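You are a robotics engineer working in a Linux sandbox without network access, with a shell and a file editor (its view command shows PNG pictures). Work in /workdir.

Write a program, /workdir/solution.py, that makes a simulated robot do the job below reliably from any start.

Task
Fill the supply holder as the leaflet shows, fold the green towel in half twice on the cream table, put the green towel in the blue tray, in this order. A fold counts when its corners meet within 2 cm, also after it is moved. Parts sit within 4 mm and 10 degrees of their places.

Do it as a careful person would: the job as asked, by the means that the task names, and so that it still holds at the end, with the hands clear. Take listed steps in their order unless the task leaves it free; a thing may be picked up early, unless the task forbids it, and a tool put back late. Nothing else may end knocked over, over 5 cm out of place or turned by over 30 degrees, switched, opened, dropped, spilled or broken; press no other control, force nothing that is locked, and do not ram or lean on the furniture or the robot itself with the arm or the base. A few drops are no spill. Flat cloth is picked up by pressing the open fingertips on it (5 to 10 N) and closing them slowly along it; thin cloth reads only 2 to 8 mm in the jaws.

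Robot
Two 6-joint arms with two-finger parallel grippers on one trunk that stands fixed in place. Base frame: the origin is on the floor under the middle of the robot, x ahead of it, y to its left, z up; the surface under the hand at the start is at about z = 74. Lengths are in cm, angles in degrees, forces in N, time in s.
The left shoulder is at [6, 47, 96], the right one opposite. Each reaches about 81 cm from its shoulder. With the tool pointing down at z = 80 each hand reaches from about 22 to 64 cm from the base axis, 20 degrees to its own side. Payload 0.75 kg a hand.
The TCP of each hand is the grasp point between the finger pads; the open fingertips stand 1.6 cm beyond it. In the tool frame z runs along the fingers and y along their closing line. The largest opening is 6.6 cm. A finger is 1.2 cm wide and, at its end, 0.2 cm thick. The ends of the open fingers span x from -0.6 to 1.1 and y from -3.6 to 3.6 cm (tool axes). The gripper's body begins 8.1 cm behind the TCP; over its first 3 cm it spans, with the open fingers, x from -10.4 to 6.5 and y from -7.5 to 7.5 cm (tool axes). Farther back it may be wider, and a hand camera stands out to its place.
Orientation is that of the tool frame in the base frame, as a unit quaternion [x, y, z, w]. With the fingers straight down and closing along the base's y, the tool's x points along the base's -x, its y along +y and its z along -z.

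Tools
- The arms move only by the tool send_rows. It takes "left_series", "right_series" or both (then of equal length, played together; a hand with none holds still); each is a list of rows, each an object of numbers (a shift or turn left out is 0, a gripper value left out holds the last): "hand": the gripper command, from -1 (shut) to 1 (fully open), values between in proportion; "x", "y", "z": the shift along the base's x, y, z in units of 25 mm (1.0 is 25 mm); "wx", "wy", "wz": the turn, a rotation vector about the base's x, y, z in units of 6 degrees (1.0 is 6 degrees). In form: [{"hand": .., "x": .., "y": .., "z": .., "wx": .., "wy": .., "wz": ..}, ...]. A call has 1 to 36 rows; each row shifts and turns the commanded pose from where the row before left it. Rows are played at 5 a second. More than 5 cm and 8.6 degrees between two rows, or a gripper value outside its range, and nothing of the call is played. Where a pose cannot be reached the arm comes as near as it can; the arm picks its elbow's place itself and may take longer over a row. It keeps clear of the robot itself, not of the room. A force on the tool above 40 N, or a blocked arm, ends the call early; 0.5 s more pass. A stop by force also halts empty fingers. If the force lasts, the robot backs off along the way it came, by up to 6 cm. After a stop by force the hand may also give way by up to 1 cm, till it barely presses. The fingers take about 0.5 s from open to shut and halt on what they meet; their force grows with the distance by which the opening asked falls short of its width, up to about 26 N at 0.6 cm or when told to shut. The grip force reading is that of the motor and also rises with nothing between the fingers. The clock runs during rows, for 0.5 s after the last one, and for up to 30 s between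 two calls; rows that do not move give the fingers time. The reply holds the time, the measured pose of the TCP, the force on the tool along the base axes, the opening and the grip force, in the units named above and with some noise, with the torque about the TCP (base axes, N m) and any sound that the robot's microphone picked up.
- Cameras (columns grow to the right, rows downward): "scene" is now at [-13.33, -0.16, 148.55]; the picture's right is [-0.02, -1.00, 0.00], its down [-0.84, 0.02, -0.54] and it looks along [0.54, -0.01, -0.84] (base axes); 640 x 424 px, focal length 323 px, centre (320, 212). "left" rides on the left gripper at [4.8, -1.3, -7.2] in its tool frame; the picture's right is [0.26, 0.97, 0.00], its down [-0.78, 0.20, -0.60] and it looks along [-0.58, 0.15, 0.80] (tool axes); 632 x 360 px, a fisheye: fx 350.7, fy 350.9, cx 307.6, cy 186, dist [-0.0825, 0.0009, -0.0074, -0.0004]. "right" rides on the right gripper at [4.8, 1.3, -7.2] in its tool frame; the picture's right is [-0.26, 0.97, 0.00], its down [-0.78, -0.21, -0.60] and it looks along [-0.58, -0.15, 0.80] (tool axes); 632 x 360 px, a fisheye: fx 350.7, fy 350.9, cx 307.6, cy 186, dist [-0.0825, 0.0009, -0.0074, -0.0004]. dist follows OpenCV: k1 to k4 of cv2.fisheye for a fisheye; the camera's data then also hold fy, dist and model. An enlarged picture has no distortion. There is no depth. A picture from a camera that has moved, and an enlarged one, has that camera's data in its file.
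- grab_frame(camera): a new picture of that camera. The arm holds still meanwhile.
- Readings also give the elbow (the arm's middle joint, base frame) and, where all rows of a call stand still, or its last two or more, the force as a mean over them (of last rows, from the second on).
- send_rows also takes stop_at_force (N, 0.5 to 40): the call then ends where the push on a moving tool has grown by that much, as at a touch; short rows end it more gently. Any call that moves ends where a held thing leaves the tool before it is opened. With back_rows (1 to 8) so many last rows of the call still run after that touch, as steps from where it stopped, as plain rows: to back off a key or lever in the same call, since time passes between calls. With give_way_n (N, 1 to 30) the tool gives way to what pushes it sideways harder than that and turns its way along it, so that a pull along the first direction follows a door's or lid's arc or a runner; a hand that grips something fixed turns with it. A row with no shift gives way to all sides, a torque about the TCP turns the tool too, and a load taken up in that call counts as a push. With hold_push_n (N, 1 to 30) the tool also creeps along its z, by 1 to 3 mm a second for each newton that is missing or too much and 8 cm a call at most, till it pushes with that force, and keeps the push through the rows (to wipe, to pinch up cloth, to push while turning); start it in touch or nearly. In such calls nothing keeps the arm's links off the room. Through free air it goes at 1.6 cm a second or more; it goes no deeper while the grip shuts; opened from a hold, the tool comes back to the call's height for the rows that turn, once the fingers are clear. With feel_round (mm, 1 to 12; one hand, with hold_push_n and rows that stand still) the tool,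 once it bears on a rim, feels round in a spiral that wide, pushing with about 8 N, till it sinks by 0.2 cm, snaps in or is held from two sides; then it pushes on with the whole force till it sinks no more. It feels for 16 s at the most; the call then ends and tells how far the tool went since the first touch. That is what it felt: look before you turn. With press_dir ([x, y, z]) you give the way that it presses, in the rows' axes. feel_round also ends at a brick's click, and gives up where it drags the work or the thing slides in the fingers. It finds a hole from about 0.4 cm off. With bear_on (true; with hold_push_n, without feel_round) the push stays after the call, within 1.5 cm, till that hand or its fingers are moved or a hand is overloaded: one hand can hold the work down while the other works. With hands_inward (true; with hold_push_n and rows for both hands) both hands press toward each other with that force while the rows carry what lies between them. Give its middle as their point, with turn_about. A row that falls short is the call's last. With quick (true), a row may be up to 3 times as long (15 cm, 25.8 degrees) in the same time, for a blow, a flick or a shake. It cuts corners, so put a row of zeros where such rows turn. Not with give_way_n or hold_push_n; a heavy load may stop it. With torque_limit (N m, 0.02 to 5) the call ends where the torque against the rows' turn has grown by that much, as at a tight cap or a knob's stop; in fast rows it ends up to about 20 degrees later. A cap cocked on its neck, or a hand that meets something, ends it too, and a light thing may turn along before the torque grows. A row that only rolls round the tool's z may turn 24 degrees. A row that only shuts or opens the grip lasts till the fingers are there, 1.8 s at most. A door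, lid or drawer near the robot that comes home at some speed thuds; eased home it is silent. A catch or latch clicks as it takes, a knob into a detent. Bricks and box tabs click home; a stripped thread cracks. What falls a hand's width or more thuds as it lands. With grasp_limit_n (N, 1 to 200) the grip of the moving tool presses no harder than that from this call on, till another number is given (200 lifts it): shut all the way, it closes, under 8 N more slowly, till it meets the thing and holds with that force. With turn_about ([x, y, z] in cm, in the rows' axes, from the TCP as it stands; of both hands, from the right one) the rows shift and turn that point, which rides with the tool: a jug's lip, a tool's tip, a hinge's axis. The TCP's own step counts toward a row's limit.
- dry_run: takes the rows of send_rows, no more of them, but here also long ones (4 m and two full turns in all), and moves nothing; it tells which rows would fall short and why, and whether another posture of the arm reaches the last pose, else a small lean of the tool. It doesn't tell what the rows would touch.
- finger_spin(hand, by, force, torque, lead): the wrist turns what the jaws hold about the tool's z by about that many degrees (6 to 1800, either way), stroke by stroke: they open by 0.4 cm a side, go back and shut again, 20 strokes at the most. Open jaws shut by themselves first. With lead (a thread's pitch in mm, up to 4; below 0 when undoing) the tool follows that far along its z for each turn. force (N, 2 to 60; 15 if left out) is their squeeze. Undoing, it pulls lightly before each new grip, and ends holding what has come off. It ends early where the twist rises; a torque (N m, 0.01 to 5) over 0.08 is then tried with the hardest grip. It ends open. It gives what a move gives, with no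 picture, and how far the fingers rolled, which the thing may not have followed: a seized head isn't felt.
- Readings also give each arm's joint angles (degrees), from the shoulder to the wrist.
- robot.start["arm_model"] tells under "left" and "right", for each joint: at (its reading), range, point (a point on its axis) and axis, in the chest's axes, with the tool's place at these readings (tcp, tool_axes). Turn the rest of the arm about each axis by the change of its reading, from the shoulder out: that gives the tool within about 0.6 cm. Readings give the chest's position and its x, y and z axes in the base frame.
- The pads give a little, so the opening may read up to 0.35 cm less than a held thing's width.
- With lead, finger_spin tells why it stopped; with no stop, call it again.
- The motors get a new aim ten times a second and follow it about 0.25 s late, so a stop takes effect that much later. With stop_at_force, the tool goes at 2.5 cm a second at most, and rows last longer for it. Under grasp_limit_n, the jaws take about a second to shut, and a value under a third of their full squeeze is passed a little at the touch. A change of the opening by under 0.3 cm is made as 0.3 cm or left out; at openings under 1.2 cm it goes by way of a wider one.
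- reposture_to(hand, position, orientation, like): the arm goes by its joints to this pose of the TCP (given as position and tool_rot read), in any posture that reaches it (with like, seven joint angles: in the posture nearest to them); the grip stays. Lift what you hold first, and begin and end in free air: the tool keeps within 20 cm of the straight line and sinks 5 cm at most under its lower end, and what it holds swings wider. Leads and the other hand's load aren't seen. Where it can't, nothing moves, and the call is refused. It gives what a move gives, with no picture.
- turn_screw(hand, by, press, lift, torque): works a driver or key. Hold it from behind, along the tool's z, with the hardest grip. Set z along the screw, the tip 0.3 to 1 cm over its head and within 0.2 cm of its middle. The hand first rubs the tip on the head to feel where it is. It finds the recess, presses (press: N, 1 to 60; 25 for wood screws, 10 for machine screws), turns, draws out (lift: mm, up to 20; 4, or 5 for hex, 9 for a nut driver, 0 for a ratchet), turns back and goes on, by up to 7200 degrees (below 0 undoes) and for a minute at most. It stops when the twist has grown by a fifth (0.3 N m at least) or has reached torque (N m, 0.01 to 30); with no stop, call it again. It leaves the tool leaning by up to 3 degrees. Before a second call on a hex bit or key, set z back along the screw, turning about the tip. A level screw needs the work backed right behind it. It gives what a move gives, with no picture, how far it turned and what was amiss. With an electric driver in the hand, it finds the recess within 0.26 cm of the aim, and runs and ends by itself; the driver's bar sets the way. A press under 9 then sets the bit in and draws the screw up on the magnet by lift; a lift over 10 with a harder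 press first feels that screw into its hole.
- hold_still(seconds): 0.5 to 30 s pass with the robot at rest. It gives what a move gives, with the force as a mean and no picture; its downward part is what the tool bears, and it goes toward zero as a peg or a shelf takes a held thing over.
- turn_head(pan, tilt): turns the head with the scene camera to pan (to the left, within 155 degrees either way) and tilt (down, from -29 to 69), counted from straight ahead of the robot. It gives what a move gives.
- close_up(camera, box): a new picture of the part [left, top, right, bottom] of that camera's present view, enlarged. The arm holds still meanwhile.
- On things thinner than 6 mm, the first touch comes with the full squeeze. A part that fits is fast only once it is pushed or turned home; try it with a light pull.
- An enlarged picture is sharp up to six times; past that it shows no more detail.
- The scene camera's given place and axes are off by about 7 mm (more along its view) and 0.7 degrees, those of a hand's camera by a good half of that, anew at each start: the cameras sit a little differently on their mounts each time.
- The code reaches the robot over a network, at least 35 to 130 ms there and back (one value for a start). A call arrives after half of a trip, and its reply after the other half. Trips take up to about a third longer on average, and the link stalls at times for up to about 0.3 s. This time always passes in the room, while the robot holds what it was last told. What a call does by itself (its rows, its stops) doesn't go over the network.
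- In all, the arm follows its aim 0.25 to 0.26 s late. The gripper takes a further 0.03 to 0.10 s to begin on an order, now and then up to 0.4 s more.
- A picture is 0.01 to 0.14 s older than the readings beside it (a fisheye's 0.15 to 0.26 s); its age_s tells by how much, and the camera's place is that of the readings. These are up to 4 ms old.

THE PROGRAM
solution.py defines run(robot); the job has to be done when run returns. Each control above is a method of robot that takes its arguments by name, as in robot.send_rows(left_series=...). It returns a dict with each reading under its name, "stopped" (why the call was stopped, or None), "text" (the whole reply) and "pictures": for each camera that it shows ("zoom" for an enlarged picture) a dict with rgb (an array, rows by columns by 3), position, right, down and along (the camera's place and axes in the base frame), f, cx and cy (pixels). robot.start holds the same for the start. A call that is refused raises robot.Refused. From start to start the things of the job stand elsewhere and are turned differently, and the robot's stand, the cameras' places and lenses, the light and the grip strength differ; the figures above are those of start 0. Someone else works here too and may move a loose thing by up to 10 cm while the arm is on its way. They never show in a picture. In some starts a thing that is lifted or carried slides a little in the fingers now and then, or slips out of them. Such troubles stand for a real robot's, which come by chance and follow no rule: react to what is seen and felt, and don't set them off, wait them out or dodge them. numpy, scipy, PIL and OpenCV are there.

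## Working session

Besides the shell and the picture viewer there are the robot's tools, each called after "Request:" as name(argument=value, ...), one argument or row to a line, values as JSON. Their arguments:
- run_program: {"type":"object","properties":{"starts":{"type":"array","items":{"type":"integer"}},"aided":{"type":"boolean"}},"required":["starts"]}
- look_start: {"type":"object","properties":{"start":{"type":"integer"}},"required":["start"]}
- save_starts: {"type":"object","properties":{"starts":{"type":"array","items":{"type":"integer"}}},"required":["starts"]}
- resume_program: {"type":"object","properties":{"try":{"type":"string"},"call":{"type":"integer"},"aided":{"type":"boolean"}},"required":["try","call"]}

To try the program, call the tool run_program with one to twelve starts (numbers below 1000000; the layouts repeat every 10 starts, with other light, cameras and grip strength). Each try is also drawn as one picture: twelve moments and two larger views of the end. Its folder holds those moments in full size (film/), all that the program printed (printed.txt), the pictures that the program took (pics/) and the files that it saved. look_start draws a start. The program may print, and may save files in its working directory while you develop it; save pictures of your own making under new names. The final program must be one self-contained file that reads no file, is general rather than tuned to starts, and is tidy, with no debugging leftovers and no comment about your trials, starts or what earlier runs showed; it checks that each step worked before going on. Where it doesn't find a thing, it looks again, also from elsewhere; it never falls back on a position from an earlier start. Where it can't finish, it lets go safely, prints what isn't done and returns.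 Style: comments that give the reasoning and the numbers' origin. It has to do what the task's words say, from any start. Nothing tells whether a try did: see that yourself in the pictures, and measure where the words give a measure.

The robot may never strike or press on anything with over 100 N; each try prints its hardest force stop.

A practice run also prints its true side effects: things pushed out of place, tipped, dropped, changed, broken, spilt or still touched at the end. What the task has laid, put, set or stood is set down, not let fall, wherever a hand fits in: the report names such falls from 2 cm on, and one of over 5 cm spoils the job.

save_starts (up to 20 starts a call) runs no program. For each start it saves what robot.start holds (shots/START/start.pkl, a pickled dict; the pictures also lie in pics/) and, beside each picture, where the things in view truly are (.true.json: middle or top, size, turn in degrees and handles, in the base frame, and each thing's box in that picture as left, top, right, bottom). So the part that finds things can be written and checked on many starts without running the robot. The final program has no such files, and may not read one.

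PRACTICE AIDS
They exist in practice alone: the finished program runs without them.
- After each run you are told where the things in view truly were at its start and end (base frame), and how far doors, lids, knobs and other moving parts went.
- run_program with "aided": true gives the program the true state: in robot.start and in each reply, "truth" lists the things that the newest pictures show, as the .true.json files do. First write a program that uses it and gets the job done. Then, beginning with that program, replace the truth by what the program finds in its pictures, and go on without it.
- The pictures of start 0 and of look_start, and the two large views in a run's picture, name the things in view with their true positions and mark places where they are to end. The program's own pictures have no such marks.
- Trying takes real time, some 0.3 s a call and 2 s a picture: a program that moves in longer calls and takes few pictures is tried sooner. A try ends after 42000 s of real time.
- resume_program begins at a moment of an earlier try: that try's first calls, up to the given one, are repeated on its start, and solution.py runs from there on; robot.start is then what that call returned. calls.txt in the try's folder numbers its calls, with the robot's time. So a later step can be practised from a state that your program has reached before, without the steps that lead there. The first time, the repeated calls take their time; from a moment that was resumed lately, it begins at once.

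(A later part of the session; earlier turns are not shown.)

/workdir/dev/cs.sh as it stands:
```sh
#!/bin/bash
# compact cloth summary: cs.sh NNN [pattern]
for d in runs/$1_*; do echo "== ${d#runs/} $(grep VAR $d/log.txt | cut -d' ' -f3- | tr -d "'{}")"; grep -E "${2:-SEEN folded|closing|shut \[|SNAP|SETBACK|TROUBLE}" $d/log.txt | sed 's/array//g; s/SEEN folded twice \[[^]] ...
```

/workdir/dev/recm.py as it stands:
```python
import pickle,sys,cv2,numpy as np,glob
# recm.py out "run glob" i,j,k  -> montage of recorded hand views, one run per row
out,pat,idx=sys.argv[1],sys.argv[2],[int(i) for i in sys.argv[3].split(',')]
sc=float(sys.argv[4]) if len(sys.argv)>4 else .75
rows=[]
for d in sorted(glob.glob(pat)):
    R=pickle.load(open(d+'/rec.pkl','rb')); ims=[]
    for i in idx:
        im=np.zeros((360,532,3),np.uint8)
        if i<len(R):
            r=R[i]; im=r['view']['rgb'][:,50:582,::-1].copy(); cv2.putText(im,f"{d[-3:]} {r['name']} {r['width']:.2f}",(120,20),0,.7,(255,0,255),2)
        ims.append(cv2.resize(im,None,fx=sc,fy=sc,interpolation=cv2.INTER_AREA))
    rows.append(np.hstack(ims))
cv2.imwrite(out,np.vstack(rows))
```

```bash
cd /workdir && dev/cs.sh 073 "SEEN folded once|REC [^l]|REC lif|dragged|tail turn|  tip|  end|  brush|SETBACK|TROUBLE" 150 | sed 's/^REC //' ; python3 dev/recm.py /tmp/m3.png "runs/073_*" 1,2,3,4,5 0.45
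```

```text
== 073_start230 
S1 [33.0,22.3,74.1]+[[-0.2,-40.0,0.1],[0.4,-41.4,0.0],[0.2,-1.4,0.0]] max 41.4 top 75.7
shut 1 0.68 [32.7,21.5,74.2]+[[3.5,-37.9,3.1],[4.7,-38.6,-0.1],[0.2,-1.4,-0.1]] max 38.9 top 77.3
dragged 0 [31.2,1.6,74.2]+[[1.5,-29.2,19.0],[4.6,-32.7,14.9],[0.3,-1.3,-0.1]] max 36.2 top 93.2
tail turn -1.0 -4.0
end [37.58 0.27 74. ]
tip [-0.4 -4.53 0.62] [-1.6,-0.2,5.1] [31.2,1.6,74.1]+[[0.4,-3.1,3.3],[1.5,-7.7,0.7],[0.3,-1.4,0.0]] max 7.9 top 77.7
opened 2 6.43 [32.0,0.8,74.1]+[[-0.2,-1.6,0.4],[0.5,-2.0,1.8],[0.2,-1.3,0.0]] max 2.7 top 76.2
tip [ 0.34 -2.32 0.67] [-4.3,-7.9,9.2] None
lifted 3 4.0 [32.0,0.8,74.2]+[[-0.3,-1.6,0.3],[0.3,-2.0,1.6],[0.2,-1.3,-0.1]] max 2.6 top 76.2
brush [ 3.63 -1.3 0.83]
brushed 4 4.0 [32.2,3.2,74.3]+[[-0.3,-1.7,0.1],[0.2,-1.5,0.2],[0.2,-1.4,-0.2]] max 1.7 top 76.3
patted 5 4.0 [32.3,3.4,74.2]+[[-0.4,-1.7,0.3],[0.1,-1.7,1.0],[0.1,-1.4,-0.1]] max 2.0 top 76.3
== 073_start232 
S1 [33.7,22.5,74.1]+[[-0.8,-39.9,0.2],[-0.6,-41.3,0.0],[-0.1,-1.3,0.0]] max 41.3 top 75.7
shut 1 0.28 [33.4,22.1,74.1]+[[1.9,-37.6,3.3],[3.3,-39.7,0.0],[-0.1,-1.4,0.0]] max 39.8 top 77.4
dragged 0 [31.6,-0.1,74.2]+[[1.6,-31.8,17.8],[4.4,-34.1,14.9],[0.0,-1.2,-0.1]] max 37.5 top 92.8
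tail turn -4.2 -2.9
end [38.13 0.26 74. ]
tip [-0.72 -4.29 1.04] [0.7,0.1,2.1] [31.5,-0.3,74.2]+[[-0.2,-3.6,3.8],[0.7,-8.2,0.6],[0.1,-1.2,-0.1]] max 8.3 top 78.7
opened 2 6.47 [32.2,-0.2,74.2]+[[-0.1,-1.1,0.2],[-0.5,-1.9,1.6],[0.1,-1.2,-0.1]] max 2.5 top 78.5
tip [ 0.11 -2.07 0.74] [-4.3,-8.1,8.7] None
lifted 3 4.05 [32.1,-0.2,74.3]+[[-0.2,-1.1,0.2],[-0.5,-2.0,1.5],[0.1,-1.2,-0.2]] max 2.5 top 78.5
brush [ 3.75 -1.58 0.78]
brushed 4 4.05 [33.5,3.2,74.2]+[[-0.3,-1.1,0.4],[-0.6,-1.6,2.0],[-0.1,-1.2,-0.1]] max 2.6 top 78.5
patted 5 3.95 [33.5,3.3,74.2]+[[-0.3,-1.0,0.3],[-0.6,-1.3,1.4],[-0.1,-1.2,-0.1]] max 2.0 top 78.5
== 073_start233 
S1 [33.9,22.4,74.2]+[[-0.5,-40.1,0.0],[-0.1,-41.3,-0.1],[0.5,-1.3,-0.1]] max 41.3 top 75.8
shut 1 0.28 [33.5,21.6,74.2]+[[3.3,-37.7,2.8],[5.0,-38.2,-0.1],[0.5,-1.3,-0.1]] max 38.5 top 77.2
dragged 0 [31.0,0.5,74.2]+[[1.8,-28.9,19.2],[4.5,-32.7,14.8],[0.6,-1.2,-0.1]] max 36.2 top 93.4
tail turn 1.0 -4.6
end [36.6 0. 74. ]
tip [ 0.15 -4.74 0.78] [0.6,0.1,2.4] [30.7,0.2,74.2]+[[1.2,-3.3,3.8],[2.3,-7.8,0.5],[0.6,-1.2,-0.1]] max 8.1 top 78.0
opened 2 6.43 [31.3,-0.1,74.2]+[[0.8,-1.1,0.2],[1.5,-2.0,2.0],[0.6,-1.2,-0.1]] max 3.2 top 76.8
tip [ 0.75 -2.46 0.7 ] [-3.7,-7.7,8.4] None
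lifted 3 3.99 [31.2,-0.2,74.2]+[[0.6,-1.1,0.2],[1.3,-1.8,1.8],[0.6,-1.2,-0.1]] max 2.9 top 76.7
brush [ 3.83 -1.43 0.76]
brushed 4 3.99 [32.1,4.0,74.2]+[[0.3,-1.2,0.3],[0.8,-1.5,1.1],[0.4,-1.3,-0.1]] max 2.0 top 76.4
patted 5 3.99 [32.0,4.2,74.2]+[[0.4,-1.2,0.2],[0.8,-1.5,1.3],[0.5,-1.3,-0.1]] max 2.1 top 76.4
== 073_start235 
S1 [33.2,22.3,74.1]+[[0.0,-40.1,0.1],[1.1,-41.5,0.0],[0.0,-1.5,0.0]] max 41.5 top 75.8
shut 1 0.48 [32.8,21.7,74.1]+[[3.6,-37.9,2.8],[6.1,-38.5,0.0],[0.1,-1.5,0.0]] max 39.0 top 77.7
dragged 0 [28.7,-0.9,74.3]+[[5.1,-30.9,18.6],[7.0,-31.4,14.8],[0.9,-0.7,-0.2]] max 36.4 top 93.2
tail turn 7.3 1.7
end [34.65 -0.48 74. ]
tip [ 0.44 -4.54 0.63] [-0.9,-0.1,5.2] [28.5,-0.8,74.3]+[[2.2,-3.9,5.0],[3.7,-7.2,1.6],[1.0,-0.8,-0.2]] max 8.3 top 79.3
opened 2 6.38 [29.3,-1.5,74.3]+[[1.4,-0.2,0.1],[3.1,-6.6,2.1],[0.9,-0.8,-0.2]] max 7.6 top 78.3
tip [ 0.72 -2.3 0.7 ] [-3.2,-8.0,8.6] None
lifted 3 3.97 [29.1,-1.6,74.3]+[[1.0,0.1,0.1],[1.5,-1.9,2.3],[1.0,-0.7,-0.2]] max 3.3 top 78.2
brush [ 3.71 -0.83 0.75]
brushed 4 3.97 [29.3,-1.0,74.2]+[[1.0,0.9,0.1],[2.7,2.4,0.5],[1.0,-0.8,-0.1]] max 3.7 top 79.4
patted 5 3.97 [29.4,-0.9,74.2]+[[0.9,0.9,0.1],[2.4,2.2,0.7],[0.9,-0.8,-0.1]] max 3.4 top 79.2
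== 073_start237 
S1 [38.6,22.4,74.1]+[[-0.3,-40.0,0.2],[-0.1,-41.3,0.0],[0.0,-1.4,0.0]] max 41.3 top 75.7
shut 1 0.27 [38.4,22.1,74.1]+[[3.1,-38.1,2.4],[4.3,-38.8,0.0],[0.0,-1.3,0.0]] max 39.0 top 77.3
dragged 0 [36.4,-0.3,74.2]+[[2.5,-31.8,17.7],[3.8,-32.5,15.0],[0.2,-1.0,-0.1]] max 36.5 top 92.7
tail turn -3.1 -3.4
end [42.88 0.12 74. ]
tip [-0.26 -4.4 1.26] [-0.6,-0.9,1.0] [36.4,-0.1,74.2]+[[0.7,-3.4,4.2],[1.6,-7.6,0.7],[0.3,-1.1,-0.1]] max 7.8 top 78.4
opened 2 6.43 [36.5,-0.1,74.2]+[[0.0,-1.2,0.3],[0.3,-1.8,2.0],[0.2,-1.1,-0.1]] max 2.7 top 77.0
tip [ 0.18 -1.88 1.01] [-4.0,-5.8,1.2] None
lifted 3 4.05 [36.5,-0.1,74.2]+[[0.0,-1.2,0.3],[0.3,-1.8,2.0],[0.2,-1.1,-0.1]] max 2.7 top 77.0
brush [ 3.58 -1.39 0.71]
brushed 4 4.05 [36.8,1.8,74.3]+[[0.0,-1.1,0.2],[0.1,-1.1,0.7],[0.2,-1.0,-0.2]] max 1.3 top 77.0
patted 5 4.05 [37.0,2.1,74.2]+[[-0.1,-1.1,0.3],[0.1,-1.3,1.0],[0.1,-1.1,-0.1]] max 1.6 top 76.9
== 073_start238 
S1 [33.4,22.5,74.1]+[[-0.7,-40.0,0.1],[0.0,-41.4,0.0],[0.4,-1.4,0.0]] max 41.4 top 75.8
shut 1 0.33 [33.1,22.0,74.2]+[[1.4,-37.5,3.2],[3.8,-38.8,-0.1],[0.4,-1.3,-0.1]] max 39.0 top 77.4
dragged 0 [31.3,1.2,74.2]+[[2.9,-32.2,17.4],[4.9,-32.1,15.4],[0.6,-1.1,-0.1]] max 36.7 top 93.0
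tail turn 3.1 -2.9
end [37.39 -0.46 74. ]
tip [ 0.34 -4.36 0.61] [0.3,-0.4,5.1] [31.3,1.1,74.2]+[[0.7,-3.3,3.4],[2.1,-7.5,0.5],[0.6,-1.1,-0.1]] max 7.8 top 77.8
opened 2 6.47 [31.8,0.4,74.2]+[[0.5,-1.4,0.2],[1.4,-1.8,1.6],[0.6,-1.2,-0.1]] max 2.8 top 76.4
tip [ 0.8 -2.09 0.7 ] [-3.8,-7.9,10.7] None
lifted 3 4.03 [31.7,0.3,74.2]+[[0.3,-1.4,0.2],[1.2,-1.8,1.6],[0.6,-1.2,-0.1]] max 2.7 top 76.4
brush [ 3.73 -1.2 0.8 ]
brushed 4 4.03 [31.7,2.0,74.2]+[[0.3,-1.4,0.2],[1.0,-1.3,0.3],[0.6,-1.1,-0.1]] max 1.7 top 76.3
patted 5 4.03 [31.8,2.2,74.2]+[[0.3,-1.3,0.2],[0.9,-1.3,0.8],[0.6,-1.1,-0.1]] max 1.8 top 76.3
== 073_start244 
S1 [32.8,22.6,74.1]+[[-0.4,-40.1,0.1],[0.4,-41.5,0.0],[0.0,-1.5,0.0]] max 41.5 top 75.8
shut 1 0.28 [32.5,22.4,74.1]+[[1.6,-37.7,3.1],[4.2,-38.8,0.0],[0.1,-1.5,0.0]] max 39.0 top 77.3
dragged 0 [30.3,-0.3,74.2]+[[3.6,-32.6,17.1],[5.4,-32.4,15.2],[0.4,-1.2,-0.1]] max 37.0 top 92.8
tail turn 1.0 -2.3
end [37.05 0. 74. ]
tip [-0.11 -4.65 0.86] [-0.3,-0.4,2.6] [29.6,-0.8,74.2]+[[1.5,-3.1,3.8],[2.5,-7.2,0.5],[0.4,-1.1,-0.1]] max 7.6 top 78.0
opened 2 6.41 [30.3,-0.9,74.2]+[[1.2,-0.9,0.2],[1.8,-1.4,1.5],[0.4,-1.2,-0.1]] max 2.7 top 76.5
tip [ 0.58 -2.34 0.64] [-3.8,-7.5,8.8] None
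lifted 3 3.98 [30.1,-1.0,74.2]+[[0.9,-0.9,0.2],[1.6,-1.4,1.4],[0.5,-1.2,-0.1]] max 2.5 top 76.3
brush [ 3.67 -1.25 0.81]
brushed 4 3.98 [30.2,0.7,74.4]+[[0.8,-0.9,0.1],[1.3,-0.6,0.4],[0.5,-1.2,-0.3]] max 1.5 top 76.3
patted 5 3.98 [30.3,0.9,74.2]+[[0.7,-0.9,0.3],[1.3,-0.7,1.1],[0.5,-1.2,-0.1]] max 1.8 top 76.2
== 073_start246 
S1 [31.7,22.9,74.1]+[[-0.9,-40.1,0.1],[0.2,-41.6,0.0],[0.1,-1.6,0.0]] max 41.6 top 75.9
shut 1 0.62 [31.3,22.5,74.1]+[[2.5,-38.0,2.7],[5.1,-38.8,0.7],[0.3,-1.5,0.0]] max 39.1 top 77.2
dragged 0 [30.0,0.9,74.2]+[[1.9,-32.3,17.3],[4.9,-32.4,15.0],[0.5,-1.2,-0.1]] max 36.7 top 92.9
tail turn 2.1 -3.4
end [37.85 0.02 74. ]
tip [ 0.18 -4.56 1.15] [0.0,1.2,2.0] [29.8,0.4,74.2]+[[1.1,-3.1,3.5],[3.2,-7.5,0.4],[0.6,-1.1,-0.1]] max 8.2 top 78.5
opened 2 6.38 [30.3,0.8,74.2]+[[1.1,-0.7,0.3],[2.0,-1.1,1.6],[0.5,-1.1,-0.1]] max 2.8 top 76.1
tip [ 0.54 -2.39 0.67] [-3.3,-7.6,9.0] None
lifted 3 3.97 [30.2,0.8,74.2]+[[1.1,-0.8,0.3],[1.9,-1.2,1.5],[0.6,-1.1,-0.1]] max 2.7 top 76.1
brush [ 3.79 -1.23 0.78]
brushed 4 3.97 [30.3,2.5,74.3]+[[1.1,-0.8,0.1],[1.8,-0.8,0.8],[0.6,-1.1,-0.2]] max 2.1 top 76.1
patted 5 3.97 [30.4,2.7,74.2]+[[1.1,-0.8,0.3],[1.8,-0.9,1.1],[0.5,-1.2,-0.1]] max 2.3 top 76.1
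```

```bash
cd /workdir; ls; ls src dev; wc -l src/*.py
```

```text
build.sh
dev
mont.py
pics
runs
shots
solution.py
src
src_v1
start0
dev:
005_start0.pkl
005_start13.pkl
005_start25.pkl
base0.py
cloth_NL.py
cloth_T1.py
cs.sh
devlib.py
devlib_old.py
exp1.py
exp10.py
exp11.py
exp12.py
exp13.py
exp14.py
exp15.py
exp16.py
exp17.py
exp18.py
exp19.py
exp2.py
exp20.py
exp21.py
exp22.py
exp23.py
exp24.py
exp25.py
exp26.py
exp27.py
exp28.py
exp29.py
exp3.py
exp30.py
exp31.py
exp32.py
exp33.py
exp34.py
exp35.py
exp36.py
exp37.py
exp38.py
exp39.py
exp4.py
exp40.py
exp41.py
exp42.py
exp43.py
exp44.py
exp5.py
exp6.py
exp7.py
exp8.py
exp9.py
fit_holder.py
fit_holder2.py
fit_parts.py
fs.sh
ik.py
jfit.py
joints.py
l1.sh
last.sh
lib.py
mk.sh
mock.py
off.py
recm.py
shape.py
show.sh
t_mount.py
t_moved.py
t_parts.py
t_pin.py
t_pinch.py
t_survey.py
towel_align.py

src:
10_geometry.py
15_things.py
20_robot.py
30_calib.py
40_survey.py
50_fill.py
60_cloth.py
90_main.py
  136 src/10_geometry.py
  301 src/15_things.py
  287 src/20_robot.py
  131 src/30_calib.py
  215 src/40_survey.py
  227 src/50_fill.py
  219 src/60_cloth.py
   35 src/90_main.py
 1551 total
```

```bash
cd /workdir; cat src/60_cloth.py
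```

```text
# ---------------------------------------------------------------- folding the towel

LAYER = 0.1   # thickness of the pressed cloth, and what each layer adds twice to the reading of the shut jaws
# Above the usual 5 to 10 N: some of the push is lost to the joints' friction, and both fingers have to bear.
PRESS = 16
PINCH = 5.2   # opening for the first crease: wider, the fingers gather a lopsided double pleat; narrower, they slip


class Folder:
    """Folds the towel and takes it to the tray.

    The cloth is stiff and slippery: held by its corners it curls. So the first fold is made by lifting the
    towel along the crease, and the second by carrying one end of the taut strip over to the other.
    """

    def __init__(self, rig, table_edge, tray):
        self.rig, self.arms = rig, (rig.left, rig.right)
        self.near = max(table_edge + 2.0, 32.0)   # the folded towel's near side: close to the robot, for its reach
        # Its middle after the first fold, so that a finger fits between its right end and the tray.
        self.middle = np.clip(tray.pos[1] + Tray.HALF[1] + 5 + TOWEL_SIZE[1] / 2, 0, 4)

    def carry(self, paths, speed=12):
        """Move with cloth in the fingers. A move stops when the cloth settles flatter in them, so go on from there."""
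        for _ in range(4):
            arm, poses = next(iter(paths.items()))
            points = [arm.pose()[0]] + [pos for pos, _ in poses]
            stopped = self.rig.move(paths, speed)
            here = arm.pose()[0]
            log('  carried',[(a.pose()[0]-p[-1][0],a.width) for a,p in paths.items()],stopped and stopped[:50]) #DEV
            if not stopped and norm(here - points[-1]) < 2.5:
                return
            leg = np.argmin([norm(here - a) + norm(b - here) - norm(b - a) for a, b in zip(points, points[1:])])
            leg = min(leg + (not stopped), len(poses) - 1)   # no stop: that pose was out of reach
            paths = {arm: poses[leg:] for arm, poses in paths.items()}

    def press(self, arms, rows=({},) * 6, **options):
        """Play rows for one or both hands while their fingertips bear on what is under them."""
        series = {f"{arm.side}_series": list(rows) for arm in arms}
        return self.rig.call("send_rows", **series, press_dir=[0, 0, -1], **{"hold_push_n": PRESS, **options})["stopped"]

    def touch_down(self, goals, opening, **options):
        """Set the fingertips of one or both hands down at these (point, tool axes) and keep them pressed."""
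        for height, speed in ((2.2, 8), (1.1, 5)):
            self.rig.move({arm: [tips(point, height, axes)] for arm, (point, axes) in goals.items()}, speed, opening)
            opening = None
        self.press(goals, bear_on=True, **options)

    def level(self, arms):
        """Half a degree of tilt leaves one finger in the air; giving way to the torque brings both to bear."""
        self.press(arms, bear_on=True, give_way_n=3)
        log('  level',[(tipof(a),rotvec(a.pose()[1]@DOWN.T),a.reading('force'),a.reading('ft_torque')) for a in arms]) #DEV

    def close(self, arms, opening, steps=np.zeros((11, 6)), **options):
        """Shut the pressed fingers slowly, while the hand makes these steps (turn, shift)."""
        rest = list(zip(np.linspace(opening, 0, 12)[1:], steps))
        # The call ends early whenever the pleat gives, as if something had left the fingers: go on from there.
        while rest and self.press(arms, [{"hand": hand_value(w), **row(step)} for w, step in rest] + [{}],
                                  grasp_limit_n=200, **options):
            log('  closing',self.rig.state['stopped'][:60],[a.width for a in arms]) #DEV
            rest = [(w, step) for w, step in rest[1:] if w < max(arm.width for arm in arms) - 0.1]
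        self.rig.call("send_rows", **{f"{arm.side}_series": [{"hand": -1}] for arm in arms})
        log('  shut',[(tipof(a),a.width,rotvec(a.pose()[1]@DOWN.T)) for a in arms]) #DEV
        if min(arm.width for arm in arms) < 0.15:
            raise Setback("the fingers have not caught the cloth")

    def sweep(self, seen, edge, inward, axes, pin, layers, wind):
        """Gather all layers at an edge: the outer finger slides on the bare table and pushes them against the
        inner one, which stands still on them, pin cm from the edge. Pinched from above, only the top layer would come."""
        arm, across, opening = self.rig.right, np.cross(inward, UP), min(pin + 0.7, FULL)
        tilts = np.minimum(np.degrees(np.arctan2((layers + layers // 4) * LAYER, np.linspace(opening, 0, 12))), 8)
        def rep(name): #DEV
            t,R,w=tipof(arm),arm.pose()[1],arm.width; e=[t+sg*w/2*R[:,1]*np.sign(R[:,1]@inward) for sg in (1,-1)] #DEV
            log('  SW',name,'w',w,'tilt',round(float(rotvec(R@axes.T)@across),1),'in',round(float((e[0]-edge)@inward),2),'out',round(float((e[1]-edge)@inward),2),'F',round(-(inward@arm.reading('force')),1),arm.reading('force')[2],'T',round(-(across@arm.reading('ft_torque')),2)) #DEV
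        point, tilted = edge + inward * (pin - opening / 2), rot(across * tilts[0]) @ axes
        arm.go(tips(point, 5.5, tilted), speed=17, opening=opening)
        check_unmoved(self.rig, seen.view, seen.outline, "green", "towel")
        self.touch_down({arm: (point, tilted)}, opening)
        self.level([arm])
        rep('level'); record(arm,'level',edge=edge,inward=inward) #DEV
        # The soft arm has to be wound up against the outer finger's friction, and tilted to keep that finger down.
        early = wind * (np.arange(11) < 3) / 3
        self.close([arm], opening, [np.r_[across * tilt, inward * (shift - TIP * np.radians(tilt))]
                                    for tilt, shift in zip(np.diff(tilts) + 2 * early, opening / 22 + early)])
        rep('end'); record(arm,'shut') #DEV

    def let_out(self, inward):
        """Undo a sweep: the inner finger pins the layers, so that none slips back while the hem unrolls."""
        arm = self.rig.right
        self.press([arm], [{}] * 6, hold_push_n=6, bear_on=True)
        record(arm,'pinned'); log('   tip',tipof(arm),arm.reading('force')) #DEV
        self.press([arm], [{"hand": hand_value(w), **row(np.r_[0, 0, 0, 0.37 * inward])} for w in np.linspace(1.1, 6.4, 8)] + [{}] * 2,
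                   hold_push_n=6, bear_on=True)
        record(arm,'opened'); log('   tip',tipof(arm),arm.reading('force'),self.rig.state['stopped']) #DEV
        tcp, axes = arm.pose()
        arm.go((tcp + 7 * UP, axes), (tcp + 18 * UP, axes), speed=15)

    def look(self, low, high):
        """What shows of the towel between these two corners on the table."""
        box = block(at(low, TABLE), at(high, TABLE + 3))
        return Towel(self.rig.zoom(box), box)

    def find(self, size, what):
        """The towel, which should now be about this long along x and y."""
        towel = look_for(self.rig, find_towel, "the towel")
        log('SEEN',what,towel.size,towel.corners[:,:2].ravel(),cs(self.rig)); keept(towel) #DEV
        if np.abs(towel.size - size).max() > 3.5:
            raise Trouble(f"the towel does not lie {what}: it measures {towel.size[0]:.0f} by {towel.size[1]:.0f} cm")
        return towel

    def pinch(self):
        """Pinch the flat towel on its long middle line, 3 cm from each end. Returns both (point, tool axes)."""
        right, towel = self.rig.right, self.find(TOWEL_SIZE, "flat")
        first_sighting(right, towel)
        for y in (-3, -15):   # the right arm's postures in the two later grasps
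            xy = (max(self.near + 6, towel.middle[0] - 8), towel.middle[1] + y)
            right.go(right.reachable(xy, 14, DOWN), right.reachable(xy, 9, DOWN), speed=17)
            sight_towel(right, towel)
        ends = (towel.corners[0] + towel.corners[3]) / 2, (towel.corners[1] + towel.corners[2]) / 2
        along, goals = unit(ends[0] - ends[1]), {}
        for arm, end in zip(self.arms, ends):   # the half degree takes the excess load off the nearer finger
            goals[arm] = end - arm.sign * 3 * along, rot(0.5 * along) @ tool(heading(along) - 90 - arm.sign * 90)
        self.rig.move({arm: [tips(point, 14, axes), tips(point, 7, axes)] for arm, (point, axes) in goals.items()}, 17, PINCH)
        for arm in self.arms:
            sight_towel(arm, towel)
        c0=corners(self.rig) #DEV
        self.rig.move({arm: [tips(point, 5, axes)] for arm, (point, axes) in goals.items()}, 17)
        self.touch_down(goals, PINCH)
        self.level(self.arms)
        self.close(self.arms, PINCH)
        cs(self.rig,towel.middle); log('PINCH',(corners(self.rig)-c0)[[0,3,1,2],0]) #DEV
        return goals

    def first_fold(self):
        """Lift the towel by its middle line till the halves hang together, and lay them down away from the robot."""
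        goals = self.pinch()
        half = norm(self.arms[0].pose()[0] - self.arms[1].pose()[0]) / 2 + 0.1

        def over(arm, x, z, lean):   # x from the crease's place
            return arm.reachable((self.near + 14 + x, self.middle + arm.sign * half), z, rot([0, lean, 0]) @ tool(-arm.sign * 90))

        lay = [(-21, 17, 0), (-21, 14.5, 0), (-12.3, 10.3, 6), (-7.3, 5, 12)]
        self.carry({arm: [tips(point, 6, axes), tips(point, 17, axes)] + [over(arm, *p) for p in lay]
                    for arm, (point, axes) in goals.items()})
        self.carry({arm: [over(arm, -3.3, 2.5, 14), over(arm, -1.3, 1.8, 14)] for arm in self.arms})
        self.rig.call("send_rows", **{f"{arm.side}_series": [{"hand": hand_value(2.5)}, {}] for arm in self.arms})
        self.rig.move({arm: [over(arm, 2.7, 2.5, 10), over(arm, 2.7, 10, 0)] for arm in self.arms}, 14)
        self.rig.move({arm: [([32, arm.sign * 38, 98], DOWN)] for arm in self.arms}, 17)
        self.rig.park()

    def second_fold(self):
        """Take the strip's right end, draw it up till the left end lies in the middle, and carry it over to that."""
        arm, strip = self.rig.right, self.find(TOWEL_SIZE / [2, 1], "folded once")
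        ahead, left = strip.axes.T[:2]
        end = strip.edge(strip.corners[1] + 6.7 * ahead, -left)
        x = end[0]
        back = next((b for b in range(0, 30, 5) if arm.reaches(*tips((x, -3.5), 3, rot([-30, 0, 0]) @ tool(0, b)))), 30)
        arm.go(([32, -38, 98], DOWN), speed=17)
        self.sweep(strip, end, left, tool(heading(ahead), back), P['pin2'], 2, P['wind2'])

        def over(xy, z, lean=0):   # the hand leans to the left
            poses = [tips(xy, z, rot([-less, 0, 0]) @ tool(0, back)) for less in range(lean, lean - 20, -2)]
            return next((pose for pose in poses if arm.reaches(*pose)), poses[-1])

        self.carry({arm: [over((x, -19), 7, -10), over((x, -25), 13, -20), over((x, -29), 17, -15)]})
        tail = self.look((x - 11, -4), (x + 11, 10))
        log('dragged',back,cs(self.rig)); log('  seen',tail.corners[:,:2].ravel()); keept(tail) #DEV
        end = tail.edge(tail.corners[0] + 6.7 * AHEAD, LEFT)
        self.carry({arm: [over(end - 19.3 * LEFT, 17), over(end - 12.3 * LEFT, 11, 10), over(end - 7 * LEFT, 5.5, 25)]})
        self.carry({arm: [over(end - P['short'] * LEFT, 2.8, 30)]})
        arm.grip(6.0, rows=3)
        tcp, axes = arm.pose()
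        arm.go((tcp - 2 * axes[:, 2] + 6 * UP, axes), (tcp + 12 * UP, tool(0, back)), speed=12)
        self.rig.park()

    def transfer(self):
        """Lift the folded towel by its open end and lay it into the tray, drawing it towards the robot."""
        arm = self.rig.right
        self.find(TOWEL_SIZE / 2, "folded twice")
        savecal(self.rig,edge=self.near-2); before(self) #DEV
        overview = self.rig.zoom(OVERVIEW)
        tray = look_for(self.rig, find_tray, "the tray", overview).levelled()
        way, side = tray.axes.T[:2]
        rim = tray.world(block(at(-Tray.HALF, 0), at(Tray.HALF + [3, 0], 0)))   # its far wall hides 3 cm of table

        def pose(xy, z, yaw, lean=0):
            return arm.reachable(xy, z, rot([0, 0, heading(way)]) @ rot([0, -lean, 0]) @ tool(yaw))

        for z in (14, 7):
            arm.go(pose(tray.world([-5, -5, 0]), z, 90), speed=17)
            view = arm.look()
            check_unmoved(self.rig, overview, rim, "blue", "tray")
            sight_thing(arm, view, tray, 1.2)
        arm.go(pose(tray.world([-5, -5, 0]), 16, 90), ([32, -38, 98], DOWN), speed=17)
        pack = self.find(TOWEL_SIZE / 2, "folded twice")
        ahead, left = pack.axes.T[:2]
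        end = pack.edge(pack.corners[0] + P['d'] * ahead, left)
        self.sweep(pack, end, -left, arm.reachable(end, 0, tool(heading(ahead)))[1], P['pin'], 4, P['wind'])
        start = arm.pose()[0]

        lay = [(9.5, 22, 15), (9, 17, 20), (4.5, 11.5, 25), (-1, 7, 25), (-7.5, 3.8, 10), (-9.2, 2, 0)]   # along the tray, height, lean
        lay = [pose(tray.pos + x * way + (P['d'] - 6.8) * side, z, 90, lean) for x, z, lean in lay]
        self.carry({arm: [pose(start, 7, 0), pose(start - 5 * LEFT, 22, 0)]})
        record(arm,'hung') #DEV
        self.carry({arm: [pose((start + lay[0][0]) / 2, 24, 45, 10)] + lay[:2]})
        self.carry({arm: lay[2:5]})
        self.carry({arm: lay[5:]}, speed=8)
        self.let_out(way)
        self.rig.park()
        snap(self.rig,'END',tray.pos) #DEV
        after(self,tray,pose) #DEV

    def check_stowed(self):
        tray = look_for(self.rig, find_tray, "the tray").levelled()
        towel = look_for(self.rig, find_towel, "the towel")
        inside = np.all(np.abs(tray.local(towel.outline)[:, :2]) < Tray.HALF + [2, 1], axis=1)
        log('STOWED',inside.mean(),towel.size) #DEV
        if inside.mean() < 0.95:
            raise Trouble("the towel does not lie within the tray")
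```

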